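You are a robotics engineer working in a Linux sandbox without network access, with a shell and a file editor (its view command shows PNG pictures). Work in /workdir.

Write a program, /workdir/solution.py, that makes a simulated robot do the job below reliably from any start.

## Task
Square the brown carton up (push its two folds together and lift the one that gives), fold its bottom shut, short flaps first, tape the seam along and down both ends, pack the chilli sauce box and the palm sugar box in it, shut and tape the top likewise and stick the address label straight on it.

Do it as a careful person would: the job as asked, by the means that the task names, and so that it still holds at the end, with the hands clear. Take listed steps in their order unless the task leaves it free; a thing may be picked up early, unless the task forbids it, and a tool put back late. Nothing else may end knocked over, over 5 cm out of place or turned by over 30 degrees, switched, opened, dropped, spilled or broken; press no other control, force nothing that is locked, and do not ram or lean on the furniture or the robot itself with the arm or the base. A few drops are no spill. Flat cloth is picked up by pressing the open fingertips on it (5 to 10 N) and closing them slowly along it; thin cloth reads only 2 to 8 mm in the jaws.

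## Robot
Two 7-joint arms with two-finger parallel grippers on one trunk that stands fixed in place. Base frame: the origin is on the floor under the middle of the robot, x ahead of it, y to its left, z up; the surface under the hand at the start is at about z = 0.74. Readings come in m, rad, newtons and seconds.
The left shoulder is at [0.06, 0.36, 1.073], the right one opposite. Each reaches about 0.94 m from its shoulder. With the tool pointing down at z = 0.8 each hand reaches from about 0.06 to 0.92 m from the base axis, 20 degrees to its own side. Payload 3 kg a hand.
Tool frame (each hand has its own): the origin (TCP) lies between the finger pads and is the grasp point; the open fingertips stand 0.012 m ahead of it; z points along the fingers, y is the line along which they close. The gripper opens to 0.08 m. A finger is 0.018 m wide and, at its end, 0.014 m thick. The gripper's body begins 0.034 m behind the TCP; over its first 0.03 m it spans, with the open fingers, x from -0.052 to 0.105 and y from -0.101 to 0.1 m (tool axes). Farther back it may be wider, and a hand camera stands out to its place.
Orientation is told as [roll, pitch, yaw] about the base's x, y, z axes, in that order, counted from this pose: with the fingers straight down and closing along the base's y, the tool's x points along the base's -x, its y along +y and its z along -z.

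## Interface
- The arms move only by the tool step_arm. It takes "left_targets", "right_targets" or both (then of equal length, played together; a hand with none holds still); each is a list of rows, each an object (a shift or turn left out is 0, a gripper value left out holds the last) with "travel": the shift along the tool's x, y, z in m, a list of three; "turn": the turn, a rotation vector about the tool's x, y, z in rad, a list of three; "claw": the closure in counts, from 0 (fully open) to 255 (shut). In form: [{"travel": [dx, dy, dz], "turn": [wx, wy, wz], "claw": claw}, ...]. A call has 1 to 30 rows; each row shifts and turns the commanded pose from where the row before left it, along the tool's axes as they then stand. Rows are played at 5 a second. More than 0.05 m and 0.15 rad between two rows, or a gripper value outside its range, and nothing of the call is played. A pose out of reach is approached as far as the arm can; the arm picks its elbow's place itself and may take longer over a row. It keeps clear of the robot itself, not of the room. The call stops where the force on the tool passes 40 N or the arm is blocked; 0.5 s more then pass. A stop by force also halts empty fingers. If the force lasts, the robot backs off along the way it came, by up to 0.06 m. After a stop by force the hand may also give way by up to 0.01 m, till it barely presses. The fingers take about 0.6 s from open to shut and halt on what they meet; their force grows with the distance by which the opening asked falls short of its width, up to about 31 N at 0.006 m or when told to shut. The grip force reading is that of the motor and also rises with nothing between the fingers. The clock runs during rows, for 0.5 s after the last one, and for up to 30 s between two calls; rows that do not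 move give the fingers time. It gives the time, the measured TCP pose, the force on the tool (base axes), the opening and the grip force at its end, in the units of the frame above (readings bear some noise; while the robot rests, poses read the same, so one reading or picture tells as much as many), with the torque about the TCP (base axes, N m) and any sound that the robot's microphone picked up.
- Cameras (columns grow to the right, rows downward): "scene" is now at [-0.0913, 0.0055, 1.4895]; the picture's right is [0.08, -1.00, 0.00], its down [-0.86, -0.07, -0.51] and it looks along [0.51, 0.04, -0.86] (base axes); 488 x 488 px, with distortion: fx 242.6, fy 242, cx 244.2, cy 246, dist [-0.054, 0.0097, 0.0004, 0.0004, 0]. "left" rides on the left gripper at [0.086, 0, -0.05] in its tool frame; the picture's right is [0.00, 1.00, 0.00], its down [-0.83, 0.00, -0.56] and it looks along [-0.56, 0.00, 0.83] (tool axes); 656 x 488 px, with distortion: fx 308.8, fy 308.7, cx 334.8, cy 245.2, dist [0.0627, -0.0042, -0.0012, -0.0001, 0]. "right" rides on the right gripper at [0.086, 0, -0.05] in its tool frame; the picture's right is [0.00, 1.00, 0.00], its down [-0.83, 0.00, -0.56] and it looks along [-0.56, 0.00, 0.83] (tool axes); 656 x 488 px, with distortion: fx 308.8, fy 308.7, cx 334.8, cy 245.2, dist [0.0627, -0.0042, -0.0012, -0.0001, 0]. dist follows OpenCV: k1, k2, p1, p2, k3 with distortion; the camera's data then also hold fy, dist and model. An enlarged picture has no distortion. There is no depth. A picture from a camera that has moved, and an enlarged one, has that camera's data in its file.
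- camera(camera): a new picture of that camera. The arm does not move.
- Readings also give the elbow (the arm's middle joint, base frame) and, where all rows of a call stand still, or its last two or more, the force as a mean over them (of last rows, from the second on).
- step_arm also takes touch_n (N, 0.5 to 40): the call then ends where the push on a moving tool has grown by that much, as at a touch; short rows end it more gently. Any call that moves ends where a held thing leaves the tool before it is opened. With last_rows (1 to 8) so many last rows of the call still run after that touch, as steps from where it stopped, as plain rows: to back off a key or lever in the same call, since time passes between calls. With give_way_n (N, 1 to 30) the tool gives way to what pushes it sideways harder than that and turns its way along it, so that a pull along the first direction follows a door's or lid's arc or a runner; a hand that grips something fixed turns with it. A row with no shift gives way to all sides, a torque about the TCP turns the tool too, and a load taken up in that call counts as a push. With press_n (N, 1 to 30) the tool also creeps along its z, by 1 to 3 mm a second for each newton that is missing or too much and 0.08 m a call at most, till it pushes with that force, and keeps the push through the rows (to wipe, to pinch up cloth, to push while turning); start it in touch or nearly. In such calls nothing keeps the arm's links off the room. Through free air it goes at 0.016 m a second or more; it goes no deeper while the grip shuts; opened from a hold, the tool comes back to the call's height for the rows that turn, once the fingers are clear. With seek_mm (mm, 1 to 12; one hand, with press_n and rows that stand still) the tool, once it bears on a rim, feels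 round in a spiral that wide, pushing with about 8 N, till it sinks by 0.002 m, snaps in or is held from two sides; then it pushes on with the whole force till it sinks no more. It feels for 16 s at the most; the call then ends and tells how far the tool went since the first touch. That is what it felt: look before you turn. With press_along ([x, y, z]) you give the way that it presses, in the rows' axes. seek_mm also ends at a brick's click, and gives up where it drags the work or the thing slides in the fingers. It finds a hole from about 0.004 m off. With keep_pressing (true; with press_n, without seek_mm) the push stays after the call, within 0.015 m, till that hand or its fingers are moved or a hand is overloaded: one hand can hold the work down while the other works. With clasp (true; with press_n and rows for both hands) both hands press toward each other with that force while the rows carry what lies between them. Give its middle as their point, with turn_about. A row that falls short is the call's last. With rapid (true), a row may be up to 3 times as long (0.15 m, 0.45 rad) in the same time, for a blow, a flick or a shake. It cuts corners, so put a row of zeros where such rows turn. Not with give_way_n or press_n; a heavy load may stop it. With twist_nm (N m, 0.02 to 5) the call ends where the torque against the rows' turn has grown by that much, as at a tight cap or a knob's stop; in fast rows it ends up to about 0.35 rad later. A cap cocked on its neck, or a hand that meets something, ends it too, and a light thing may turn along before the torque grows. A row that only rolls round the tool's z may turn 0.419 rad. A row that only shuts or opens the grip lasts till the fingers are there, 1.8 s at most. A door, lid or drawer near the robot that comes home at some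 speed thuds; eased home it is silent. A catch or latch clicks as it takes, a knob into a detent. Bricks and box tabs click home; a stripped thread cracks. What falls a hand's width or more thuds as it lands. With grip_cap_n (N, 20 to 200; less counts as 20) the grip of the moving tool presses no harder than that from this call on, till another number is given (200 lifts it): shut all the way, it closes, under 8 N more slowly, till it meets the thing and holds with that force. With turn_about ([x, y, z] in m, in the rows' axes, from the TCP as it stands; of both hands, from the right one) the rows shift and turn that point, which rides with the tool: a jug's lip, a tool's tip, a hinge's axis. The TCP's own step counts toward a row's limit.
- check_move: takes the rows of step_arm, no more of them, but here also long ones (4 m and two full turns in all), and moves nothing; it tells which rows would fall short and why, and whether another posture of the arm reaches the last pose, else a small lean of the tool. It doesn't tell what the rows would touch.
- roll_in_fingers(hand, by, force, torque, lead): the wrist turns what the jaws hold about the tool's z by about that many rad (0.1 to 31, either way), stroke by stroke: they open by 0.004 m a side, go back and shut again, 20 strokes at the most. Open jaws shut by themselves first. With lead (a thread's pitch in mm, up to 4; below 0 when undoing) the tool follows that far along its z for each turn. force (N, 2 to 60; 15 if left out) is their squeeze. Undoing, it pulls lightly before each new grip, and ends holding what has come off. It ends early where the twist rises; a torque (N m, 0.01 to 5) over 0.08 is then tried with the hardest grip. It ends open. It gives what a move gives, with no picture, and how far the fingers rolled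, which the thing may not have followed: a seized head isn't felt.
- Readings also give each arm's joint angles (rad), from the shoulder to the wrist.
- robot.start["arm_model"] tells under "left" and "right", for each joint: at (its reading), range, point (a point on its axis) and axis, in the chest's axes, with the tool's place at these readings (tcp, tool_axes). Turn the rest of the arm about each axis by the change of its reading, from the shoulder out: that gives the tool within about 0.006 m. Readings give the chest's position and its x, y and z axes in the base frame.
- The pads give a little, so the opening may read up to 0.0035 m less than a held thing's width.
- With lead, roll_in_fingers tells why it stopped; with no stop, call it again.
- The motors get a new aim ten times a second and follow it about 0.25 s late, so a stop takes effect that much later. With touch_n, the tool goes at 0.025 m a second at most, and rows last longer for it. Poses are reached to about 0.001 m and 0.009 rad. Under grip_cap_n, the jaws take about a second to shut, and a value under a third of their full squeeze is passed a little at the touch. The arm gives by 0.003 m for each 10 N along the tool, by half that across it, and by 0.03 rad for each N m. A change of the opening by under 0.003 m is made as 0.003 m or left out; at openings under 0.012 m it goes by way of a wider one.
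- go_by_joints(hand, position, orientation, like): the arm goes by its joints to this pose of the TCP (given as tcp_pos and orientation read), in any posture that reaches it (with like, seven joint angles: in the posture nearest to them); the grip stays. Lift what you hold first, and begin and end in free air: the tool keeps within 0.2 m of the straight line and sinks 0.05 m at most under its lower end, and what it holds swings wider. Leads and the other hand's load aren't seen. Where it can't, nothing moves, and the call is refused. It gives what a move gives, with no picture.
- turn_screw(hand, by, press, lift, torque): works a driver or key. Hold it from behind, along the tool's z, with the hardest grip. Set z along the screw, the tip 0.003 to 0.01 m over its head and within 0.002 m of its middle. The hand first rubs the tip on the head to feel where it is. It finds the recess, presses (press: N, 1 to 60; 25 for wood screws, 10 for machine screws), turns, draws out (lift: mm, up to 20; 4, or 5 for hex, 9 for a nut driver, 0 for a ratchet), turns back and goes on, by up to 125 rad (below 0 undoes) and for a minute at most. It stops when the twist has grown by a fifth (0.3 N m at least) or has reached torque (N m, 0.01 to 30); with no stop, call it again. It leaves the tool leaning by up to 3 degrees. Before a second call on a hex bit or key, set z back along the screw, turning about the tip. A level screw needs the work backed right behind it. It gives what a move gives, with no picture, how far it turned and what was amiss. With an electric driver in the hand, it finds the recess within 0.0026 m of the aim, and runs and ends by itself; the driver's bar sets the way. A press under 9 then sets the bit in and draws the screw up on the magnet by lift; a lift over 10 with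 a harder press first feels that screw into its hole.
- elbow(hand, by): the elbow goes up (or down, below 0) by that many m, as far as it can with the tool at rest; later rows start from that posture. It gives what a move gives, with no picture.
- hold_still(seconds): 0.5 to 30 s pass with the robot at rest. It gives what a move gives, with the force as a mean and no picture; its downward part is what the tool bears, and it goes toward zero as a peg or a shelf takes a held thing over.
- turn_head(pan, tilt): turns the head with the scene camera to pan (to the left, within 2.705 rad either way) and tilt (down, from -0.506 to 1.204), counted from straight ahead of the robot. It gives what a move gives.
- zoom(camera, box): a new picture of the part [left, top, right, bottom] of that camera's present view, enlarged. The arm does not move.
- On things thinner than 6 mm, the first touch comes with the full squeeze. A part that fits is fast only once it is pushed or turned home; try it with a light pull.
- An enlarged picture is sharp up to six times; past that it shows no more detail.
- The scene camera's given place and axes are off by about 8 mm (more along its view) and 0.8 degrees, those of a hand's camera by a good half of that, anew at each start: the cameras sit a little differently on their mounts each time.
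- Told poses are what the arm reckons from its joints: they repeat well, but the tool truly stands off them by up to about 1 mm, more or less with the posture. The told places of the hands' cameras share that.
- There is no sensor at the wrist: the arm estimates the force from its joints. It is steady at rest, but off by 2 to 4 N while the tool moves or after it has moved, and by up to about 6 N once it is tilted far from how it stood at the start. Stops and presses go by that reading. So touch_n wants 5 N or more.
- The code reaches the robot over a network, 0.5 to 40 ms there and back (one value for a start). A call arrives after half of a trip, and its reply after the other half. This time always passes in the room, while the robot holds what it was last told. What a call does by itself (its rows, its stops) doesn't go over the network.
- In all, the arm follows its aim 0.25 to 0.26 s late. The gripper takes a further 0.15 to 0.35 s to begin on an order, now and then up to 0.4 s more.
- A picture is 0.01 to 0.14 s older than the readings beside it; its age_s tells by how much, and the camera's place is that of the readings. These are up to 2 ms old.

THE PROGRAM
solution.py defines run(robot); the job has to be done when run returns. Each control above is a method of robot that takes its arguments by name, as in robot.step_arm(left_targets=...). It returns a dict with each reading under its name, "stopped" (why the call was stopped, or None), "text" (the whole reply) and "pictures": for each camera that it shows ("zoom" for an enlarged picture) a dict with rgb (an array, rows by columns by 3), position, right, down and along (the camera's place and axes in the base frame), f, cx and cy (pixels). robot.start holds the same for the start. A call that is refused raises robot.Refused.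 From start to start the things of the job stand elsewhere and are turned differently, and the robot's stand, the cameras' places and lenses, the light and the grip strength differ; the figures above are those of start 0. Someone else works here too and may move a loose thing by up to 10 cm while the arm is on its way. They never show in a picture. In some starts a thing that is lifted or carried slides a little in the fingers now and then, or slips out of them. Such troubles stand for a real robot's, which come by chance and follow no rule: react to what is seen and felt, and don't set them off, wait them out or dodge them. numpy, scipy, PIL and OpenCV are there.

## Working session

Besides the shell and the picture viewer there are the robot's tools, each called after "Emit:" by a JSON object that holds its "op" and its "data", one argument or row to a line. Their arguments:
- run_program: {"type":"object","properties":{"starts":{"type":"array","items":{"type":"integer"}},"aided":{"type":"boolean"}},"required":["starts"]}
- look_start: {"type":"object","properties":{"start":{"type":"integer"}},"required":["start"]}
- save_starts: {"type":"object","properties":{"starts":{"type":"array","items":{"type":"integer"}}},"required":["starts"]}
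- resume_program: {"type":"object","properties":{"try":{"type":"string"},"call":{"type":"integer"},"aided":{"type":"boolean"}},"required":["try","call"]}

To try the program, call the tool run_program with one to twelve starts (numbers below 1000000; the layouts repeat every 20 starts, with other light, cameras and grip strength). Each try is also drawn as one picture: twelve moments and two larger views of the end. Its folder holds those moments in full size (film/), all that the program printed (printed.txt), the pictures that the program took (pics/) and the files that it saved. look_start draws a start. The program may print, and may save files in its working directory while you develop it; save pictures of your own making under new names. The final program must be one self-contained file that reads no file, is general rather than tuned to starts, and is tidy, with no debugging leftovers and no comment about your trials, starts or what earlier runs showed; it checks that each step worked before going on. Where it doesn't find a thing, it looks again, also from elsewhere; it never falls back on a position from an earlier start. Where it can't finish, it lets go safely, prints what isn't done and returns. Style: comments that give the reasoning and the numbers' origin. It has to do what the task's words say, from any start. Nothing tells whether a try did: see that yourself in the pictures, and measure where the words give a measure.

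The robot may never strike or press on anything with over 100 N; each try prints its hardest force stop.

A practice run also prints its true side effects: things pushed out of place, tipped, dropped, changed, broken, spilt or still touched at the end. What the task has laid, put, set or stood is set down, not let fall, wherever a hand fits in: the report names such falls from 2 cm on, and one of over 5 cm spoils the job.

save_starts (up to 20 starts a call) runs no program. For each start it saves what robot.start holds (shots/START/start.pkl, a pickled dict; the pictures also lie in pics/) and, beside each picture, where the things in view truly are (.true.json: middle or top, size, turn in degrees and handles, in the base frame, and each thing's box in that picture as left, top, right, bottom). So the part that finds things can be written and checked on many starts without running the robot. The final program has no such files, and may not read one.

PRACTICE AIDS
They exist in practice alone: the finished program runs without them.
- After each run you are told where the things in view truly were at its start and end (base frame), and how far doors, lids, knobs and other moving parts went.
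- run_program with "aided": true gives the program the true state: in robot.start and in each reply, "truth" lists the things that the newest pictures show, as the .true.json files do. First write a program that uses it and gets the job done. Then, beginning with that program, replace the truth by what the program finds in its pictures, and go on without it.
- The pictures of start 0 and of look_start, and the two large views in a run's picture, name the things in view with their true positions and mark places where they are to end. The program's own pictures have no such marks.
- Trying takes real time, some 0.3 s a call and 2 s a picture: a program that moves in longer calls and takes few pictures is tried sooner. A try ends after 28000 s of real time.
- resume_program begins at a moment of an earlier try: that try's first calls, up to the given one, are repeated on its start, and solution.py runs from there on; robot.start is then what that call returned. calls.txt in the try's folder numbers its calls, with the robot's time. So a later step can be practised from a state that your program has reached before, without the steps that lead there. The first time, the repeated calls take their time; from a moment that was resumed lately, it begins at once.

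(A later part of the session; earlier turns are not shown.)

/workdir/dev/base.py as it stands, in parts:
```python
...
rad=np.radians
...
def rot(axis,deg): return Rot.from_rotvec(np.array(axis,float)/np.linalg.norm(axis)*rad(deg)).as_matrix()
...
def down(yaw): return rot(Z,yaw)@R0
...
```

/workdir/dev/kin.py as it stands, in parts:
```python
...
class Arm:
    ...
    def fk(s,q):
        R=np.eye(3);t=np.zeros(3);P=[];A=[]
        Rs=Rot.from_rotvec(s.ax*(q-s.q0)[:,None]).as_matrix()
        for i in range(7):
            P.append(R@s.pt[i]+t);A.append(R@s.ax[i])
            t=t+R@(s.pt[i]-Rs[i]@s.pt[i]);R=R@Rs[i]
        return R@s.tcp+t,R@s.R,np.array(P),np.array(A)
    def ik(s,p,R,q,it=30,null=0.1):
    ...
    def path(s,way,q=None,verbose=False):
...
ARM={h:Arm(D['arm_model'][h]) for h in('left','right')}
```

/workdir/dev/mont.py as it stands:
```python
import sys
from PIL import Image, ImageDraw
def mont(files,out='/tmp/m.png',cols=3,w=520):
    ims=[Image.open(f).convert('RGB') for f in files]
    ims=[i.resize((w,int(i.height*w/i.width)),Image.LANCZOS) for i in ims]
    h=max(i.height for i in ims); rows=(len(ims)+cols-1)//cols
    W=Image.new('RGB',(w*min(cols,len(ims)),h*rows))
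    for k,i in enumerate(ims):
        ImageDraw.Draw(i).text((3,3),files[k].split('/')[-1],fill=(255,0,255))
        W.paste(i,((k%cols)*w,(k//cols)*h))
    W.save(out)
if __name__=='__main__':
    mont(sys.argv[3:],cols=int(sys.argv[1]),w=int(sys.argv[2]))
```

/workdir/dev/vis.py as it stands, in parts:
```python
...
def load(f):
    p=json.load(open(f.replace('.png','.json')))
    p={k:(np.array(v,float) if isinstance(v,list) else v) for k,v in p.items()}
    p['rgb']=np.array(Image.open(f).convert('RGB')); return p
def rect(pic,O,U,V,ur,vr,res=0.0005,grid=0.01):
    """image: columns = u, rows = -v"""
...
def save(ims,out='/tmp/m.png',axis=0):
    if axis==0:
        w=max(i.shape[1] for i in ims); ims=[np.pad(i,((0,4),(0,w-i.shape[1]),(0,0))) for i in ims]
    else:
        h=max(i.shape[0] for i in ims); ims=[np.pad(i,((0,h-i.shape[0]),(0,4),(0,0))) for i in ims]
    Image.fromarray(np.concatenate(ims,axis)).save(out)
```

```bash
cd /workdir/dev; cat > /tmp/k1.py <<'E'
import sys; sys.path.insert(0,'/workdir/dev')
from kin import *
GRIP=np.array([-0.043,-0.017,0]); ROLLER=np.array([0.1415,-0.0495,0])
def gunR(beta): # columns u,v,w
    u=-np.array([0,np.sin(rad(beta)),np.cos(rad(beta))]); v=np.array([0,-np.cos(rad(beta)),np.sin(rad(beta))]); return np.c_[u,v,np.cross(u,v)]
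def hand(P,Rg,cam,pitch=0):
    T=np.diag([-1.,1,-1]) if cam=='handle' else np.diag([1.,-1,-1])
    return (P+Rg@(GRIP-ROLLER),Rg@rot(Y,pitch)@T)
def pivot(G,yaw,end,cam,sgn,pitch=0):
    r0=G+rot(Z,yaw)@ROLLER; out=[]
    for k in np.linspace(0,1,10):
        Rg=rot(Z,yaw+(sgn*180-yaw)*k)@rot(Y,90*k)
        out.append(hand(r0+(end-r0)*k,Rg,cam,pitch))
    return out
A=ARM['right']
for cam,sgn,pitch in (('roll',-1,0),('roll',1,0),('handle',-1,0),('handle',1,0)):
  for G,yaw in (((0.695,-0.485),22),((0.59,-0.51),30),((0.7,-0.67),-8)):
    G=np.r_[G,0.769]
    for xc,yc in((0.48,-0.26),(0.58,-0.08)):
        w=[(np.array([0.55,-0.45,1.0]),down(yaw+(90 if cam=='roll' else 0)))]
        pv=pivot(G,yaw,np.array([0.6,G[1]+0.05,0.79]),cam,sgn,pitch)
        w+=[(pv[0][0]+0.15*Z,pv[0][1])]+pv
        n=len(w)
        for zt in(0.93,0.85):
            for y,z,b in[(-0.2,0,-20),(-0.13,-0.045,-35),(-0.13,0.02,-15),(-0.11,0.01,0),(0,0.01,20),(0.11,0.01,55),(0.135,-0.055,60),(0.135,-0.055,30),(0.18,0.05,0),(-0.2,0.05,0)]:
                w.append(hand(np.array([xc,yc+y,zt+z]),gunR(b),cam,pitch))
        e,mm,o=A.path(w)
        print(cam,sgn,G[:2],xc,yc,'pivot err %.3f'%max(x[0] for x in o[:n]),'tape err %.3f'%max(x[0] for x in o[n:]),'margins',np.round(mm,2))
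E
python3 /tmp/k1.py
```

```text
roll -1 [ 0.695 -0.485] 0.48 -0.26 pivot err 0.238 tape err 0.726 margins [0.4  0.   0.   0.   1.5  0.   0.15]
roll -1 [ 0.695 -0.485] 0.58 -0.08 pivot err 0.238 tape err 0.569 margins [1.01 0.   0.81 0.01 1.5  0.   0.  ]
roll -1 [ 0.59 -0.51] 0.48 -0.26 pivot err 0.201 tape err 0.726 margins [0.4  0.   0.   0.   1.59 0.   0.  ]
roll -1 [ 0.59 -0.51] 0.58 -0.08 pivot err 0.201 tape err 0.569 margins [1.01 0.   0.81 0.01 1.59 0.   0.  ]
roll -1 [ 0.7  -0.67] 0.48 -0.26 pivot err 0.000 tape err 0.469 margins [1.11 0.   0.72 0.   0.   0.   0.  ]
roll -1 [ 0.7  -0.67] 0.58 -0.08 pivot err 0.000 tape err 0.472 margins [1.02 0.   0.19 0.29 0.   0.   0.  ]
roll 1 [ 0.695 -0.485] 0.48 -0.26 pivot err 0.164 tape err 0.384 margins [0.   0.   0.   0.   0.   0.26 0.  ]
roll 1 [ 0.695 -0.485] 0.58 -0.08 pivot err 0.164 tape err 0.322 margins [0.29 0.   0.4  0.33 0.   0.   0.  ]
roll 1 [ 0.59 -0.51] 0.48 -0.26 pivot err 0.158 tape err 0.384 margins [0.   0.   0.   0.   0.   0.26 0.  ]
roll 1 [ 0.59 -0.51] 0.58 -0.08 pivot err 0.158 tape err 0.322 margins [0.29 0.   0.4  0.33 0.   0.   0.  ]
roll 1 [ 0.7  -0.67] 0.48 -0.26 pivot err 0.287 tape err 0.384 margins [0.   0.   0.   0.   0.   0.26 0.  ]
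roll 1 [ 0.7  -0.67] 0.58 -0.08 pivot err 0.287 tape err 0.322 margins [0.29 0.   0.4  0.31 0.   0.   0.  ]
handle -1 [ 0.695 -0.485] 0.48 -0.26 pivot err 0.000 tape err 0.130 margins [0.21 0.   0.92 0.   0.   0.3  0.38]
handle -1 [ 0.695 -0.485] 0.58 -0.08 pivot err 0.000 tape err 0.298 margins [1.15 0.   0.67 0.3  0.   0.   0.21]
handle -1 [ 0.59 -0.51] 0.48 -0.26 pivot err 0.000 tape err 0.130 margins [0.21 0.   0.92 0.   0.   0.3  0.38]
handle -1 [ 0.59 -0.51] 0.58 -0.08 pivot err 0.000 tape err 0.596 margins [1.05 0.   1.06 0.29 0.   0.96 0.95]
handle -1 [ 0.7  -0.67] 0.48 -0.26 pivot err 0.000 tape err 0.130 margins [0.21 0.   0.92 0.   0.   0.3  0.38]
handle -1 [ 0.7  -0.67] 0.58 -0.08 pivot err 0.000 tape err 0.182 margins [1.15 0.   0.67 0.3  0.   0.   0.21]
handle 1 [ 0.695 -0.485] 0.48 -0.26 pivot err 0.162 tape err 0.385 margins [0.   0.   0.   0.   0.   0.77 0.  ]
handle 1 [ 0.695 -0.485] 0.58 -0.08 pivot err 0.162 tape err 0.149 margins [0.52 0.28 0.71 0.29 0.   0.94 0.47]
handle 1 [ 0.59 -0.51] 0.48 -0.26 pivot err 0.177 tape err 0.385 margins [0.   0.   0.   0.   0.   0.77 0.  ]
handle 1 [ 0.59 -0.51] 0.58 -0.08 pivot err 0.177 tape err 0.149 margins [0.52 0.22 0.71 0.29 0.   0.87 0.42]
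handle 1 [ 0.7  -0.67] 0.48 -0.26 pivot err 0.446 tape err 0.385 margins [0.   0.   0.   0.   0.   0.77 0.  ]
handle 1 [ 0.7  -0.67] 0.58 -0.08 pivot err 0.446 tape err 0.149 margins [0.52 0.01 0.71 0.29 0.   0.78 0.2 ]
```

```bash
cd /workdir/dev; cat > /tmp/k2.py <<'E'
import sys; sys.path.insert(0,'/workdir/dev')
from kin import *
GRIP=np.array([-0.043,-0.017,0]); ROLLER=np.array([0.1415,-0.0495,0])
def gunR(beta): # columns u,v,w
    u=-np.array([0,np.sin(rad(beta)),np.cos(rad(beta))]); v=np.array([0,-np.cos(rad(beta)),np.sin(rad(beta))]); return np.c_[u,v,np.cross(u,v)]
def hand(P,Rg,cam,pitch=0):
    T=np.diag([-1.,1,-1]) if cam=='handle' else np.diag([1.,-1,-1])
    return (P+Rg@(GRIP-ROLLER),Rg@rot(Y,-pitch)@T)
A=ARM['right']
rng=np.random.default_rng(0)
if __name__=='__main__':
  print(A.lim.T, A.q0)
  for cam,pitch in (('roll',0),('roll',25),('handle',0)):
    for xc,yc in((0.48,-0.26),(0.55,-0.26),(0.5,-0.1),(0.58,-0.08)):
        w=[]
        for zt in(0.93,0.85):
            for y,z,b in[(-0.11,0.01,0),(-0.13,-0.045,-35),(-0.11,0.01,0),(0.11,0.01,55),(0.135,-0.055,60),(0.135,-0.055,30)]:
                w.append(hand(np.array([xc,yc+y,zt+z]),gunR(b),cam,pitch))
        res=[]
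        for t in range(14):
            q=rng.uniform(A.lim[:,0]*0.7,A.lim[:,1]*0.7)
            q,e=A.ik(*w[0],q,it=80)
            if e>1e-3: continue
            e,mm,o=A.path(w,q); res.append((e,mm.min(),q,mm))
        res.sort(key=lambda r:(round(r[0],3),-r[1]))
        for r in res[:2]: print(cam,pitch,xc,yc,'err %.3f'%r[0],'q',np.round(r[2],2),'m',np.round(r[3],2))
E
time python3 /tmp/k2.py
```

```text
[[-2.86234 -1.72788 -2.86234  0.10472 -2.86234 -0.57596 -3.64774]
 [ 2.86234  1.72788  2.86234  3.03687  2.86234  3.12414  2.07694]] [ 0.10804 -0.14923  0.10123  2.26387  0.01798  1.02713  0.19949]
roll 0 0.5 -0.1 err 0.316 q [-1.74  1.24  1.97  2.93 -2.78  1.22  1.83] m [0.67 0.   0.87 0.04 0.   1.34 0.  ]
roll 0 0.5 -0.1 err 0.318 q [ 1.37 -1.15 -1.12  2.92 -2.75  1.18  1.91] m [0.   0.   0.71 0.04 0.   1.07 0.  ]
roll 0 0.58 -0.08 err 0.353 q [ 1.66 -1.15 -1.32  2.68 -2.84  1.21  1.86] m [0.   0.   0.89 0.29 0.   1.26 0.  ]
roll 0 0.58 -0.08 err 0.353 q [ 1.65 -1.12 -1.31  2.68 -2.83  1.2   1.88] m [0.   0.   0.89 0.29 0.   1.26 0.  ]
roll 25 0.48 -0.26 err 0.000 q [ 0.7  -1.09 -1.03  2.82 -2.08  0.41  1.32] m [1.07 0.23 0.89 0.09 0.32 0.62 0.13]
roll 25 0.48 -0.26 err 0.000 q [ 0.67 -1.03 -1.    2.81 -2.1   0.35  1.37] m [1.07 0.23 0.89 0.09 0.32 0.62 0.13]
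roll 25 0.55 -0.26 err 0.069 q [ 1.02 -1.04 -1.19  2.63 -2.16  0.51  1.37] m [0.   0.17 0.96 0.29 0.32 0.7  0.23]
roll 25 0.55 -0.26 err 0.110 q [-1.13 -0.91  1.06  2.65  2.15  0.62 -1.6 ] m [1.18 0.34 0.72 0.35 0.23 0.   1.37]
roll 25 0.5 -0.1 err 0.420 q [-1.76  1.18  2.15  2.8  -2.09  1.05  1.55] m [0.   0.09 0.69 0.15 0.   0.74 0.  ]
roll 25 0.5 -0.1 err 0.436 q [-0.1  -0.46  0.64  2.88  0.73 -0.47 -0.21] m [0.   0.38 0.3  0.   1.57 0.   0.86]
roll 25 0.58 -0.08 err 0.374 q [-0.92 -0.54  1.12  2.69 -0.2  -0.43  0.68] m [0.79 0.31 0.   0.24 0.09 0.   1.06]
roll 25 0.58 -0.08 err 0.385 q [-1.01 -0.94  1.36  2.42  2.14  0.26 -1.24] m [0.   0.44 0.18 0.23 0.3  0.   0.9 ]
handle 0 0.5 -0.1 err 0.088 q [-0.3  -0.7   0.68  2.77 -2.71  0.56  0.05] m [1.49 0.59 0.8  0.06 0.   1.05 0.73]
handle 0 0.5 -0.1 err 0.095 q [-0.11 -0.63  0.47  2.79 -2.67  0.63 -0.12] m [1.49 0.59 0.8  0.06 0.   1.05 0.73]
handle 0 0.58 -0.08 err 0.088 q [-0.62 -0.47  0.94  2.54 -2.72  0.62  0.03] m [1.28 0.52 0.77 0.31 0.   0.97 0.8 ]
handle 0 0.58 -0.08 err 0.104 q [ 1.3  -0.52 -0.96  2.63 -2.68  0.97 -0.73] m [0.77 0.73 1.18 0.31 0.   1.17 1.18]
real	0m10.193s
user	0m10.366s
sys	0m0.024s
```

```bash
cd /workdir/dev; cat > /tmp/k3.py <<'E'
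import sys; sys.path.insert(0,'/workdir/dev')
from kin import *
ROLLER=np.array([0.1415,-0.0495,0])
def gunR(beta): # columns u,v,w
    u=-np.array([0,np.sin(rad(beta)),np.cos(rad(beta))]); v=np.array([0,-np.cos(rad(beta)),np.sin(rad(beta))]); return np.c_[u,v,np.cross(u,v)]
def hand(P,Rg,cam,pitch,ug):
    T=np.diag([-1.,1,-1]) if cam=='handle' else np.diag([1.,-1,-1])
    return (P+Rg@(np.array([ug,-0.017,0])-ROLLER),Rg@rot(Y,-pitch)@T)
A=ARM['right']
rng=np.random.default_rng(0)
def test(cam,pitch,ug,th,xc,yc,bf=55):
    Q=rot(Z,th); w=[]
    for zt in(0.93,0.85):
        for y,z,b in[(-0.11,0.01,0),(-0.13,-0.045,-35),(-0.11,0.01,0),(0.11,0.01,bf-5),(0.135,-0.055,bf),(0.135,-0.055,30)]:
            w.append(hand(np.array([xc,yc,zt+z])+Q@Y*y,Q@gunR(b),cam,pitch,ug))
    best=(9,0,None)
    for q7 in(-2.6,-0.8,1.0):
        q=A.q0.copy(); q[6]=q7
        q,e=A.ik(*w[0],q,it=60)
        if e>1e-3: continue
        e,mm,o=A.path(w,q)
        if (round(e,2),-mm.min())<(round(best[0],2),-best[1]): best=(e,mm.min(),mm)
    return best
if __name__=='__main__':
  p,R,P,Ax=A.fk(A.q0); print(np.round(P-p,3))
  for pitch,ug in((0,-.043),(25,-.043),(45,-.12),(65,-.125)):
    for cam in('roll','handle'):
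      for th in(-20,0,20,40,60,90):
        s=''
        for xc,yc in((0.5,-0.26),(0.58,-0.26),(0.5,-0.1),(0.58,-0.1),(0.5,0.0)):
            e,m,mm=test(cam,pitch,ug,th,xc,yc)
            s+='  %5s'%(('%.2f/%d'%(m,mm.argmin()+1)) if e<0.005 else '-')
        print(pitch,cam,th,s,flush=True)
E
time python3 /tmp/k3.py; python3 - <<'E'
import json,glob
edge=[.30,.38,.46,.42,.41,.41,.47,.35,.35,.36,.39,.41,.30,.36,.35,.39,.36,.35,.31,.32]
for i in range(20):
    T={}
    for f in glob.glob(f'/workdir/shots/{i}/pics/*.true.json'):
        for t in json.load(open(f))['things']: T[t['name']]=t
    print(i,edge[i],*['%s %.2f,%.2f,%d'%(k,*T[n]['centre'][:2],T[n]['yaw']) if n in T else k+' ?' for k,n in(('C','brown carton'),('F','label feeder'),('ch','chilli sauce box'),('su','palm sugar box'),('G','red tape gun'),('L','leaflet'))],sep=' | ')
E
```

```text
[[-0.483 -0.104  0.011]
 [-0.483 -0.104  0.011]
 [-0.529 -0.109  0.323]
 [-0.45  -0.092  0.335]
 [-0.086 -0.017  0.207]
 [-0.086 -0.017  0.207]
 [ 0.     0.     0.1  ]]
0 roll -20       -      -      -      -  0.00/2
0 roll 0       -      -      -      -      -
0 roll 20       -      -      -      -      -
0 roll 40       -      -      -      -      -
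0 roll 60       -      -      -      -      -
0 roll 90       -      -      -      -      -
0 handle -20       -      -      -  0.09/4  0.03/4
0 handle 0       -      -      -      -  0.13/4
0 handle 20       -      -      -      -      -
0 handle 40       -      -      -      -      -
0 handle 60       -      -      -      -      -
0 handle 90       -  0.09/4      -  0.03/4  0.00/4
25 roll -20       -      -      -      -      -
25 roll 0       -      -      -      -      -
25 roll 20   0.19/5  0.18/2      -      -      -
25 roll 40   0.00/5      -      -  0.06/2  0.10/6
25 roll 60       -      -      -      -  0.01/5
25 roll 90       -      -      -      -      -
25 handle -20       -      -      -      -      -
25 handle 0   0.20/4  0.22/2      -      -      -
25 handle 20   0.13/5  0.15/5  0.22/2      -  0.08/5
25 handle 40       -      -  0.14/5  0.02/5  0.12/6
25 handle 60       -      -      -      -  0.00/5
25 handle 90       -      -      -      -      -
45 roll -20   0.06/4  0.21/4      -      -      -
45 roll 0   0.19/4  0.39/4  0.16/4  0.31/2      -
45 roll 20   0.21/4  0.41/4  0.34/4  0.57/4  0.46/4
45 roll 40   0.11/4  0.20/4  0.35/4  0.51/6  0.54/4
45 roll 60       -      -  0.16/6  0.37/4  0.40/6
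45 roll 90       -      -      -      -      -
45 handle -20   0.06/4  0.29/4      -      -      -
45 handle 0   0.29/4  0.47/2  0.25/4  0.34/6      -
45 handle 20   0.30/7  0.29/7  0.45/4  0.44/2  0.50/4
45 handle 40   0.06/7  0.02/7  0.29/7  0.22/7  0.39/2
45 handle 60       -      -  0.02/7      -      -
45 handle 90       -      -      -      -      -
65 roll -20       -      -      -      -      -
65 roll 0   0.39/4  0.61/4      -      -      -
65 roll 20   0.38/4  0.59/4  0.56/4  0.79/4      -
65 roll 40   0.23/4  0.38/4  0.53/4  0.72/4  0.74/4
65 roll 60       -      -  0.32/4      -  0.61/4
65 roll 90       -      -      -      -      -
65 handle -20       -      -      -      -      -
65 handle 0   0.45/4  0.52/2      -      -      -
65 handle 20   0.31/7  0.30/7  0.52/2      -      -
65 handle 40   0.09/7      -  0.29/7      -      -
65 handle 60       -      -      -      -      -
65 handle 90       -      -      -      -      -
0 | 0.3 | C 0.43,-0.04,-68 | F 0.67,0.19,-116 | ch 0.46,0.19,8 | su 0.47,0.34,-175 | G 0.59,-0.51,16 | L 0.78,-0.17,-93
1 | 0.38 | C 0.57,-0.04,-82 | F 0.70,0.22,-98 | ch 0.49,0.15,1 | su 0.53,0.33,56 | G 0.69,-0.48,22 | L 0.90,-0.09,-103
2 | 0.46 | C 0.58,-0.10,-88 | F 0.81,0.12,-110 | ch 0.61,0.18,-94 | su 0.52,0.25,-85 | G ? | L ?
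3 | 0.42 | C 0.60,-0.14,-90 | F 0.75,0.10,-90 | ch 0.53,0.06,26 | su 0.55,0.26,-136 | G ? | L ?
4 | 0.41 | C 0.60,-0.14,-90 | F 0.75,0.10,-90 | ch 0.50,0.04,-7 | su 0.49,0.19,-154 | G 0.62,-0.57,10 | L ?
5 | 0.41 | C 0.58,-0.12,-85 | F 0.75,0.15,-90 | ch 0.56,0.12,170 | su 0.58,0.23,10 | G 0.62,-0.52,10 | L ?
6 | 0.47 | C 0.71,-0.21,-113 | F 0.78,0.16,-122 | ch 0.72,-0.01,-163 | su 0.58,0.21,112 | G ? | L ?
7 | 0.35 | C 0.54,-0.05,-89 | F 0.69,0.26,-125 | ch 0.48,0.16,-4 | su 0.49,0.28,49 | G 0.65,-0.43,4 | L 0.92,-0.05,-90
8 | 0.35 | C 0.57,-0.08,-80 | F 0.68,0.23,-90 | ch 0.49,0.14,1 | su 0.52,0.32,105 | G 0.62,-0.46,30 | L 0.92,-0.21,-85
9 | 0.36 | C 0.56,-0.14,-90 | F 0.70,0.10,-90 | ch 0.46,0.07,-9 | su 0.46,0.25,-133 | G 0.57,-0.57,10 | L 0.91,-0.23,-90
10 | 0.39 | C 0.60,-0.24,-90 | F 0.75,0.01,-90 | ch 0.55,-0.04,2 | su 0.62,0.13,-1 | G ? | L ?
11 | 0.41 | C 0.55,-0.16,-76 | F 0.79,0.02,-74 | ch 0.55,0.03,-5 | su 0.56,0.22,-96 | G ? | L 0.96,-0.31,-75
12 | 0.3 | C 0.45,-0.21,-97 | F 0.67,0.06,-115 | ch 0.46,-0.00,173 | su 0.50,0.16,-67 | G 0.57,-0.56,7 | L 0.86,-0.32,-85
13 | 0.36 | C 0.56,-0.19,-99 | F 0.68,0.14,-77 | ch 0.49,-0.00,8 | su 0.56,0.20,94 | G ? | L ?
14 | 0.35 | C 0.59,-0.18,-105 | F 0.73,0.04,-104 | ch 0.51,0.03,23 | su 0.48,0.19,-138 | G ? | L ?
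15 | 0.39 | C 0.56,-0.21,-79 | F 0.82,0.05,-90 | ch 0.55,0.01,30 | su 0.58,0.24,-138 | G 0.64,-0.57,13 | L ?
16 | 0.36 | C 0.51,-0.20,-77 | F 0.71,0.06,-123 | ch 0.47,0.05,4 | su 0.53,0.14,-6 | G 0.65,-0.63,28 | L ?
17 | 0.35 | C 0.57,-0.23,-76 | F 0.67,0.01,-73 | ch 0.45,0.07,100 | su 0.64,0.18,26 | G 0.57,-0.65,-8 | L ?
18 | 0.31 | C 0.56,-0.17,-118 | F 0.65,0.06,-83 | ch 0.46,0.09,-13 | su 0.57,0.27,-123 | G 0.62,-0.54,2 | L 0.87,-0.21,-80
19 | 0.32 | C 0.52,-0.26,-78 | F 0.58,0.02,-86 | ch 0.40,-0.05,-36 | su 0.47,0.14,-18 | G 0.52,-0.62,13 | L 0.83,-0.26,-77
real	1m23.467s
user	1m23.447s
sys	0m0.044s
```

```bash
cd /workdir; ls runs/02[0-9]*/pics | head -0; ls runs/035_start21/pics | tr '\n' ' ' | cut -c1-900; rm -f /tmp/m.png; python3 dev/mont.py 3 500 $(ls runs/035_start21/pics/*left.png | head -2) shots/1/pics/000_right.png
```

```text
138_scene.json 138_scene.png 139_zoom.json 139_zoom.png 140_left.json 140_left.png 147_zoom.json 147_zoom.png 148_left.json 148_left.png 153_zoom.json 153_zoom.png 154_left.json 154_left.png 158_zoom.json 158_zoom.png 159_left.json 159_left.png 160_zoom.json 160_zoom.png 163_zoom.json 163_zoom.png 164_left.json 164_left.png 165_zoom.json 165_zoom.png 168_zoom.json 168_zoom.png 169_left.json 169_left.png 170_zoom.json 170_zoom.png 173_zoom.json 173_zoom.png 174_left.json 174_left.png 175_zoom.json 175_zoom.png 179_left.json 179_left.png 180_zoom.json 180_zoom.png 
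```

View /tmp/m.png

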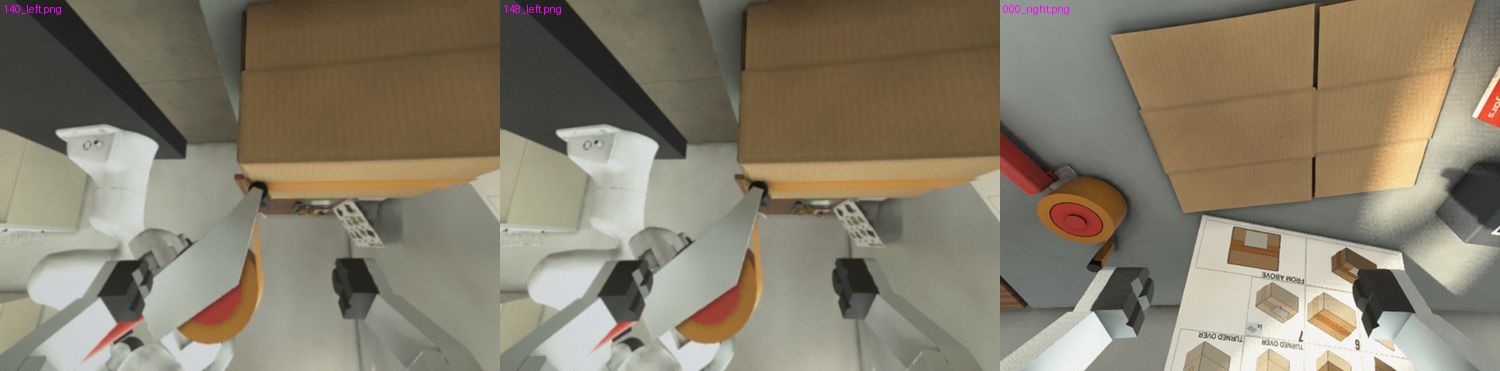

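```bash
cd /workdir/dev; cat > core.py <<'E'
import cv2
import numpy as np
from scipy import ndimage, optimize
from scipy.spatial.transform import Rotation

X, Y, Z = np.eye(3)
HANDS = ("left", "right")
TABLE = 0.74
TIP = 0.012  # the fingertips stand this far ahead of the TCP
OPEN, SHUT = 0, 255


class Trouble(Exception):
    """A step did not come out as it should."""


class Slipped(Trouble):
    """The held thing left the fingers."""


# ---------------------------------------------------------------- geometry

def sin(degrees):
    return np.sin(np.radians(degrees))


def cos(degrees):
    return np.cos(np.radians(degrees))


def unit(v):
    return np.asarray(v, float) / np.linalg.norm(v)


def rot(axis, degrees):
    return Rotation.from_rotvec(unit(axis) * np.radians(degrees)).as_matrix()


def wrap(degrees, period=360):
    return (degrees + period / 2) % period - period / 2


def at_height(p, z):
    return np.array([p[0], p[1], z])


def down(yaw=0):
    """Fingers straight down; at yaw 0 they close along y and the camera is on the robot's side."""
    return rot(Z, yaw) @ np.diag([-1.0, 1.0, -1.0])


def leaning(outward, lean):
    """Wrist leant `lean` degrees toward the level direction `outward`, camera on that side."""
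    z = -cos(lean) * Z - sin(lean) * outward
    x = cos(lean) * outward - sin(lean) * Z
    return np.column_stack([x, np.cross(z, x), z])


def claw(opening):
    return int(round(255 * (1 - opening / 0.08)))


class Place:
    """A spot on the table with a heading: local x and y are shifted and turned, z stays the height."""

    def __init__(self, x, y, yaw=0.0):
        self.origin = np.array([x, y, 0.0])
        self.yaw = yaw
        self.axes = rot(Z, yaw)

    def __call__(self, *p):
        return self.origin + self.axes @ np.ravel(p)

    def local(self, p):
        return (np.asarray(p) - self.origin) @ self.axes

    def way(self, poses):
        return [(self(p), self.axes @ R, *rest) for p, R, *rest in poses]

    def __repr__(self):
        return f"({self.origin[0]:.4f}, {self.origin[1]:.4f}, {self.yaw:.1f} deg)"


# ---------------------------------------------------------------- motion

class Arms:
    """Turns poses in the base frame into the relative rows of step_arm."""

    def __init__(self, robot):
        self.robot = robot
        self.reading = robot.start
        self.aim = {hand: self.pose(hand) for hand in HANDS}

    def pose(self, hand):
        turn = Rotation.from_euler("xyz", self.reading[hand + "_orientation"]).as_matrix()
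        return np.array(self.reading[hand + "_tcp_pos"]), turn @ down()

    def force(self, hand):
        return np.array(self.reading[hand + "_contact_force"])

    def width(self, hand):
        return self.reading[hand + "_width"]

    def move(self, left=None, right=None, step=0.045, turn=0.14, **options):
        """Go through the poses (position, axes[, claw]) in straight lines, both hands in step.

        `step` (m) and `turn` (rad) are the longest row, at 5 rows a second.  Returns True where
        an asked-for touch ended the move; any other stop, or falling short, raises Trouble.
        """
        ways = {hand: way if isinstance(way, list) else [way]
                for hand, way in zip(HANDS, (left, right)) if way is not None}
        rows = {hand: [] for hand in ways}
        poses = {hand: [self.aim[hand]] for hand in ways}
        for goals in zip(*ways.values()):
            legs = []
            for hand, goal in zip(ways, goals):
                p, R = poses[hand][-1]
                legs.append((hand, p, R, goal[0] - p, Rotation.from_matrix(R.T @ goal[1]).as_rotvec(), goal[2:]))
            count = max(max(np.linalg.norm(leg[3]) / step, np.linalg.norm(leg[4]) / turn) for leg in legs)
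            count = max(1, int(np.ceil(count - 1e-6)))
            for hand, p, R, shift, spin, closure in legs:
                for i in range(1, count + 1):
                    row = {"travel": (poses[hand][-1][1].T @ shift / count).tolist(), "turn": (spin / count).tolist()}
                    if closure and i == 1:
                        row["claw"] = int(closure[0])
                    rows[hand].append(row)
                    poses[hand].append((p + shift * i / count, R @ Rotation.from_rotvec(spin * i / count).as_matrix()))
        total = len(next(iter(rows.values())))
        for first in range(0, total, 30):
            self.reading = self.robot.step_arm(
                **{hand + "_targets": rows[hand][first:first + 30] for hand in ways}, **options)
            stopped = self.reading["stopped"]
            for hand in ways:
                self.aim[hand] = poses[hand][min(first + 30, total)]
            short = [hand for hand in ways if self.fell_short(hand)]
            for hand in (ways if stopped else short):
                self.aim[hand] = self.pose(hand)
            if stopped and "left the tool" in stopped:
                raise Slipped(stopped)
            if stopped and "touch_n" in options:
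                return True
            if stopped or short:
                raise Trouble(stopped or f"the {short[0]} arm fell short of its aim")
        return False

    def fell_short(self, hand):
        # The arm gives 0.3 mm for each newton and 0.03 rad for each N m; twice that is allowed for.
        (p, R), (aim_p, aim_R) = self.pose(hand), self.aim[hand]
        push = np.linalg.norm(self.force(hand))
        return (np.linalg.norm(p - aim_p) > 0.004 + 0.0006 * push
                or Rotation.from_matrix(R.T @ aim_R).magnitude() > 0.05 + 0.005 * push)

    def go(self, hand, way, **options):
        return self.move(**{hand: way}, **options)

    def shifted(self, hand, by, *closure):
        p, R = self.aim[hand]
        return (p + by, R, *closure)

    def shift(self, hand, by, **options):
        return self.go(hand, self.shifted(hand, by), **options)

    def grip(self, hand, closure, **options):
        self.reading = self.robot.step_arm(**{hand + "_targets": [{"claw": int(closure)}]}, **options)
        return self.width(hand)

    def rest(self, seconds=0.5):
        self.reading = self.robot.hold_still(seconds=seconds)
E
cat > dbg.py <<'E'
# ---- debugging helpers
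def _proj(pic,P):
    d=np.atleast_2d(P)-pic['position']
    x,y,z=d@pic['right'],d@pic['down'],d@pic['along']; x=x/z;y=y/z
    k=pic['dist'] if 'dist' in pic else [0]*5
    r2=x*x+y*y; f=1+k[0]*r2+k[1]*r2*r2
    return np.c_[pic['f']*x*f+pic['cx'],pic.get('fy',pic['f'])*y*f+pic['cy']]
_S={}
def snap(a,P=None,half=70,cam='scene'):
    if P is None: r=a.robot.camera(camera=cam)
    else:
        if cam!='scene' or 'sc' not in _S: _S['sc' if cam=='scene' else 'h']=a.robot.camera(camera=cam)['pictures'][cam]
        base=_S['sc' if cam=='scene' else 'h']
        u,v=_proj(base,P)[0]; H,W=base['rgb'].shape[:2]
        u=np.clip(u,half,W-half); v=np.clip(v,half,H-half)
        r=a.robot.zoom(camera=cam,box=[int(u-half),int(v-half),int(u+half),int(v+half)])
    _S['T']={t['name']:t for t in r.get('truth',[])}
    return _S['T']
def show(a,tag='',hands=HANDS):
    print(tag,*[f"{h[0]}:{np.round(a.pose(h)[0],3)} F{np.round(a.force(h),1)} w{a.width(h)}" for h in hands],*[l for l in a.reading['text'].split('head pan')[-1].split('\n')[1:] if 'stops so far' not in l])
def joints(a,h): print(h,'q',np.round(a.reading[h+'_joint angles'],2),'elbow',np.round(a.reading[h+'_elbow'],2))
def pk(a,tag='',P=(0.55,-0.1,0.88),half=75):
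    T=snap(a,np.array(P),half)
    s=' '.join('%s=%.0f'%(''.join(w[:2] for w in n.split()[2:4]),t['now']) for n,t in sorted(T.items()) if 'now' in t and 'carton' in n and (abs(t['now'])>2.5) and 'back wall' not in n and 'right wall' not in n)
    c=T.get('brown carton',{})
    print(tag,s,c.get('centre'),c.get('yaw'),c.get('tilt')); return T
CAM_P=np.array([0.086,0,-0.05]); CAM_A=unit([-0.56,0,0.83]); CAM_D=unit([-0.83,0,-0.56])
def look_pose(target,direction,dist,right):
    a=unit(direction); r=np.array(right,float); r=unit(r-a*(r@a)); d=np.cross(a,r)
    R=np.c_[r,d,a]@np.c_[[0,1,0],CAM_D,CAM_A].T
    return np.array(target)-a*dist-R@CAM_P,R
E
cat > mk.sh <<'E'
#!/bin/bash
# mk.sh files... -> solution.py
cd /workdir/dev; for f in "$@"; do cat $f; echo; echo; done > /workdir/solution.py; python3 -m py_compile /workdir/solution.py && wc -l /workdir/solution.py
E
chmod +x mk.sh
cat > /tmp/x.py <<'E'
def run(robot):
    a=Arms(robot); G=Place(0.695,-0.485,22)
    a.go('right',(np.array([0.5,-0.5,1.0]),down(22)))
    a.go('right',look_pose(G(-0.08,-0.017,0.769),-Z,0.16,G.axes@Y)); snap(a,cam='right')
    a.go('right',[(G(-0.08,-0.017,0.95),down(22-45)),(G(-0.08,-0.017,0.95),down(22-90))])
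    a.go('right',look_pose(G(-0.08,-0.017,0.769),G.axes@[0,-1,-0.6],0.2,G.axes@X)); snap(a,cam='right')
    a.go('right',[(G(-0.08,-0.017,0.95),down(22-90)),(G(-0.08,-0.017,0.95),down(22))])
    for u in(-0.14,-0.10):
        a.go('right',(G(u,-0.017,0.82),down(22),SHUT)); a.go('right',(G(u,-0.017,0.78),down(22)),step=0.003,touch_n=5); show(a,u,['right'])
        a.shift('right',0.04*Z)
E
./mk.sh core.py dbg.py /tmp/x.py
```

```text
215 /workdir/solution.py
```

Emit:
{"op": "run_program", "data": {
  "starts": [21],
  "aided": true
}}

```text
start 21: the program ran to its end; ended at 23 s after 13 calls; force stops 0; side effects: none; picture: runs/036_start21/film.png
truly, at the start (base frame, m): brown carton middle [0.568, -0.043, 0.742], turned -82.0 degrees; chilli sauce box middle [0.486, 0.154, 0.775], turned 1.0 degrees; brown carton inside top [0.524, -0.049, 0.828], turned -82.0 degrees; palm sugar box middle [0.529, 0.325, 0.765], turned 56.0 degrees; address label middle [0.673, 0.227, 0.815], turned -98.0 degrees; label feeder middle [0.699, 0.223, 0.777], turned -98.0 degrees; brown carton back wall middle [0.592, -0.211, 0.752], turned to 178.0 degrees (shut 90.0, open 0.0); brown carton back top flap middle [0.685, -0.198, 0.752], turned to 0.0 degrees (shut 90.0, open 0.0); brown carton front top flap middle [0.661, -0.029, 0.742], turned to 0.0 degrees (shut 90.0, open 0.0); brown carton left wall middle [0.564, -0.008, 0.749], turned to 2.0 degrees (shut 90.0, open 0.0); brown carton left top flap middle [0.653, 0.005, 0.749], turned to 0.0 degrees (shut 90.0, open 0.0); brown carton back bottom flap middle [0.499, -0.224, 0.752], turned to 0.0 degrees (shut 90.0, open 0.0); leaflet middle [0.899, -0.094, 0.873], turned -103.0 degrees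; brown carton front bottom flap middle [0.476, -0.056, 0.742], turned to 0.0 degrees (shut 90.0, open 0.0); brown carton left bottom flap middle [0.474, -0.02, 0.749], turned to 0.0 degrees (shut 90.0, open 0.0); jar lid middle [0.615, 0.67, 0.755], turned -90.0 degrees
truly, at the end (base frame, m): brown carton middle [0.568, -0.043, 0.742], turned -82.0 degrees; chilli sauce box middle [0.486, 0.154, 0.775], turned 1.0 degrees; brown carton inside top [0.524, -0.049, 0.828], turned -82.0 degrees; palm sugar box middle [0.529, 0.325, 0.765], turned 56.0 degrees; address label middle [0.673, 0.227, 0.815], turned -98.0 degrees; red tape gun middle [0.695, -0.486, 0.769], turned 22.0 degrees; brown carton right wall middle [0.597, -0.246, 0.745], turned to 2.0 degrees (shut 90.0, open 0.0); brown carton right top flap middle [0.686, -0.233, 0.745], turned to -0.0 degrees (shut 90.0, open 0.0); brown carton back wall middle [0.592, -0.211, 0.752], turned to 178.0 degrees (shut 90.0, open 0.0); brown carton back bottom flap middle [0.499, -0.224, 0.752], turned to 0.0 degrees (shut 90.0, open 0.0); label feeder middle [0.699, 0.223, 0.777], turned -98.0 degrees; brown carton back top flap middle [0.685, -0.198, 0.752], turned to 0.0 degrees (shut 90.0, open 0.0); jar lid middle [0.615, 0.67, 0.755], turned -90.0 degrees
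truly, parts that move: brown carton back wall turns from 90 (shut) to 0 (open) degrees: 178 at the start, 178 to 178 on the way, 178 at the end; brown carton back top flap turns from 90 (shut) to 0 (open) degrees: 0 at the start, 0 to 0 on the way, 0 at the end; brown carton front top flap turns from 90 (shut) to 0 (open) degrees: 0 at the start, 0 to 0 on the way, 0 at the end; brown carton left wall turns from 90 (shut) to 0 (open) degrees: 2 at the start, 2 to 2 on the way, 2 at the end; brown carton left top flap turns from 90 (shut) to 0 (open) degrees: 0 at the start, 0 to 0 on the way, 0 at the end; brown carton back bottom flap turns from 90 (shut) to 0 (open) degrees: 0 at the start, 0 to 0 on the way, 0 at the end; brown carton front bottom flap turns from 90 (shut) to 0 (open) degrees: 0 at the start, 0 to 0 on the way, 0 at the end; brown carton left bottom flap turns from 90 (shut) to 0 (open) degrees: 0 at the start, 0 to 0 on the way, 0 at the end
-0.14 r:[ 0.572 -0.554  0.79 ] F[1.1 0.6 4.6] w0.0 stopped in row 13 (right hand): the force on the tool changed by as much as was asked; the commanded pose now lies on the row's line, as far along as the tool got
-0.1 r:[ 0.608 -0.538  0.799] F[ 1.1 -0.4  1.6] w0.0 stopped in row 9 (right hand): the force on the tool changed by as much as was asked; the commanded pose now lies on the row's line, as far along as the tool got
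```

```bash
cd /workdir; rm -f /tmp/m.png; python3 - <<'E'
import sys,glob; sys.path.insert(0,'dev')
from vis import *; from base import rot,Z,X,Y
f=sorted(glob.glob('runs/036_start21/pics/*right.png')); print(f)
Q=rot(Z,22); G=np.array([0.695,-0.485,0.769])
a=rect(load(f[-2]),G+0.012*Z,Q@X,Q@Y,(-0.18,0.02),(-0.06,0.03),0.00025)
b=rect(load(f[-1]),G-0.006*Q@Y,-Q@X,Z,(-0.02,0.18),(-0.04,0.05),0.00025)
save([a,b])
E
```

```text
['runs/036_start21/pics/000_right.png', 'runs/036_start21/pics/004_right.png', 'runs/036_start21/pics/008_right.png']
```

View /tmp/m.png

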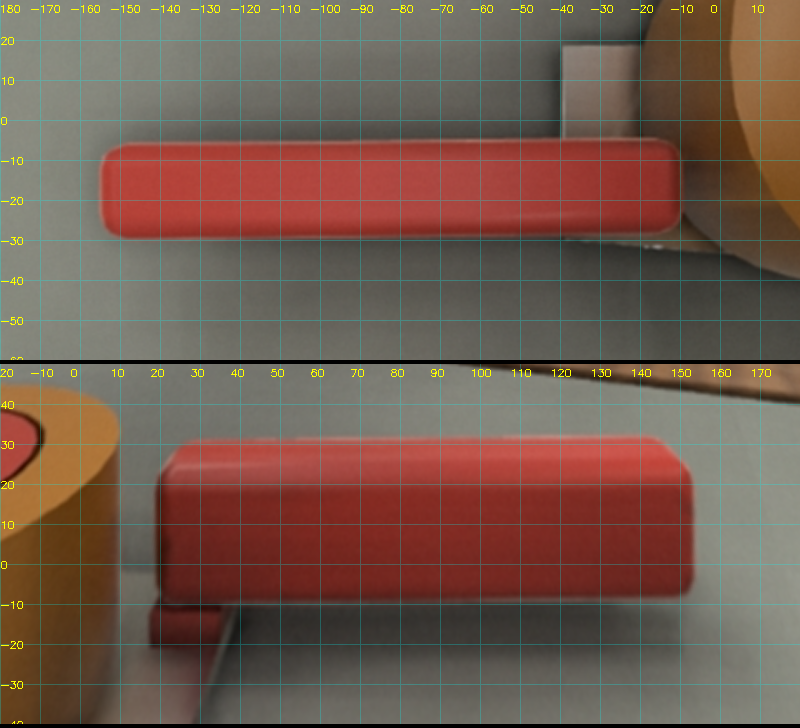

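```bash
cd /workdir/dev; cat > /tmp/k4.py <<'E'
import sys; sys.path.insert(0,'/tmp')
from k3 import *
for pitch,ug in((35,-.08),(40,-.095),(45,-.10)):
    for cam in('handle',):
      for th in(0,10,15,20,30):
        s=''
        for xc,yc in((0.46,-0.26),(0.5,-0.26),(0.58,-0.26),(0.5,-0.18),(0.58,-0.18),(0.46,-0.1),(0.5,-0.1),(0.54,-0.1),(0.58,-0.1),(0.46,-0.04),(0.52,-0.04)):
            e,m,mm=test(cam,pitch,ug,th,xc,yc)
            s+='  %6s'%(('%.2f/%d'%(m,mm.argmin()+1)) if e<0.005 else '-')
        print(pitch,cam,'%2d'%th,s,flush=True)
E
time python3 /tmp/k4.py
```

```text
35 handle  0   0.16/4  0.25/6  0.28/6  0.28/4  0.23/6  0.17/4  0.27/4  0.37/5  0.40/5  0.16/5  0.22/5
35 handle 10   0.06/6  0.06/6  0.35/2  0.27/6  0.50/2  0.27/4  0.38/4  0.26/6  0.30/6  0.30/4  0.45/5
35 handle 15        -       -  0.31/2  0.15/6  0.40/2  0.31/4  0.37/4  0.40/6  0.43/6  0.36/4  0.21/6
35 handle 20        -       -  0.01/6  0.07/6  0.34/2  0.30/6  0.25/6  0.46/2  0.43/2  0.29/6  0.34/6
35 handle 30        -  0.11/6  0.24/6       -  0.26/2  0.08/6  0.04/6  0.33/2       -  0.45/2  0.40/2
40 handle  0   0.14/4  0.27/4  0.47/2  0.27/4  0.46/4  0.13/4  0.27/4  0.32/6  0.35/6  0.17/4  0.12/6
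40 handle 10   0.17/4  0.30/4  0.38/2  0.34/4  0.46/2  0.26/4  0.37/4  0.32/6       -  0.29/4  0.41/4
40 handle 15   0.17/4  0.29/4  0.34/2  0.36/4  0.41/2  0.23/6  0.21/6  0.30/6  0.38/6  0.34/4  0.46/4
40 handle 20   0.17/4  0.28/4  0.30/7  0.37/2  0.36/2       -  0.46/4  0.45/2  0.43/2  0.29/6       -
40 handle 30   0.12/4  0.16/7  0.14/7  0.31/7  0.27/7  0.38/4  0.37/2  0.36/2  0.34/2  0.44/2  0.41/2
45 handle  0   0.15/4  0.27/4  0.47/2  0.26/4  0.47/4  0.13/4  0.25/4  0.34/4       -  0.13/4       -
45 handle 10   0.18/4  0.30/4  0.40/2  0.34/4  0.46/2  0.26/4  0.37/4  0.47/4  0.56/6  0.27/4  0.28/6
45 handle 15   0.18/4  0.30/4  0.36/2  0.36/4  0.42/2  0.30/4  0.42/4  0.50/2  0.49/2  0.33/4  0.47/4
45 handle 20   0.18/4  0.29/4  0.30/7  0.37/4  0.38/2  0.34/4  0.45/4  0.46/2  0.44/2  0.39/4  0.52/4
45 handle 30   0.13/4  0.17/7  0.15/7  0.30/7  0.27/7  0.37/4  0.39/2  0.38/2  0.36/2  0.45/2  0.42/2
real	0m59.802s
user	0m59.745s
sys	0m0.037s
```

```bash
cd /workdir/dev; cat > gun.py <<'E'
# ---------------------------------------------------------------- tape gun
# The gun's own axes: u from the handle to the roller, v across (it tapes toward -v), w up as it lies.
GUN_MID = 0.769
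GUN_GRIP = np.array([-0.095, -0.017, 0.005])
GUN_SLANT = 40
ROLLER = np.array([0.1415, -0.0495, 0.0])
GUN_TOE = np.array([0.1535, -0.0495, -0.029])


def gun_hand(point, where, axes, slant=GUN_SLANT):
    """The hand's pose that has the gun's `point` at `where`, with the gun's axes as given."""
    return where + axes @ (GUN_GRIP - point), axes @ rot(Y, -slant) @ down()


def raising_way(gun, heading):
    """From the gun lying at `gun` to upright, its toe on the table for as long as it would droop."""
    toe = gun(*GUN_TOE[:2], TABLE + 0.0005)
    pivot = np.array([min(toe[0], 0.64), toe[1], toe[2]])
    way = []
    for pitch, swing, slide, lift in ((0, 0, 0, 0), (10, 0, 0.2, 0), (20, 0, 0.45, 0), (30, 0, 0.7, 0), (40, 0, 1, 0),
                                      (48, 0.1, 1, 0), (55, 0.2, 1, 0), (61, 0.3, 1, 0), (66, 0.4, 1, 0), (70, 0.5, 1, 0.001),
                                      (76, 0.65, 1, 0.008), (83, 0.8, 1, 0.02), (90, 1, 1, 0.04)):
        axes = rot(Z, gun.yaw + swing * (heading + 180 - gun.yaw)) @ rot(Y, pitch)
        way.append(gun_hand(GUN_TOE, toe + slide * (pivot - toe) + lift * Z, axes))
    return way
E
cat > /tmp/x.py <<'E'
def gk(a,tag=''):
    p,R=a.pose('right'); Rg=R@down()@rot(Y,GUN_SLANT)
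    T=snap(a,p-Rg@GUN_GRIP,70); g=T.get('red tape gun')
    if g:
        c=Rg.T@(g['centre']-p)+GUN_GRIP; h=Rg.T@(np.array(g['handles'][0])-p)+GUN_GRIP
        print(tag,'centre err',np.round(c,4),'handle',np.round(h,4),'tilt',g['tilt'],'F',np.round(a.force('right'),1),a.width('right'))
def run(robot):
    a=Arms(robot); G=Place(0.695,-0.485,22)
    for g in(50,65):
        a.go('right',(np.array([0.52,-0.62,0.85]),leaning(-X,g),SHUT)); 
        a.go('right',(np.array([0.52,-0.62,0.76]),leaning(-X,g)),step=0.003,touch_n=5); show(a,g,['right']); a.shift('right',0.08*Z)
    w=raising_way(G,15); p,R=w[0]
    a.go('right',[(p+0.12*Z,R,claw(0.06)),(p+0.03*Z,R)]); a.go('right',(p,R),step=0.006); gk(a,'at')
    a.grip('right',SHUT); gk(a,'gripped'); snap(a,cam='right')
    a.go('right',w[1:5],step=0.03); gk(a,40); joints(a,'right')
    a.go('right',w[5:10],step=0.03); gk(a,70); joints(a,'right')
    a.go('right',w[10:],step=0.03); gk(a,90); joints(a,'right'); snap(a,cam='right')
    a.go('right',w[::-1][1:],step=0.03); gk(a,'back'); snap(a,cam='right')
    a.grip('right',claw(0.06)); a.shift('right',0.1*Z)
E
./mk.sh core.py dbg.py gun.py /tmp/x.py
```

```text
251 /workdir/solution.py
```

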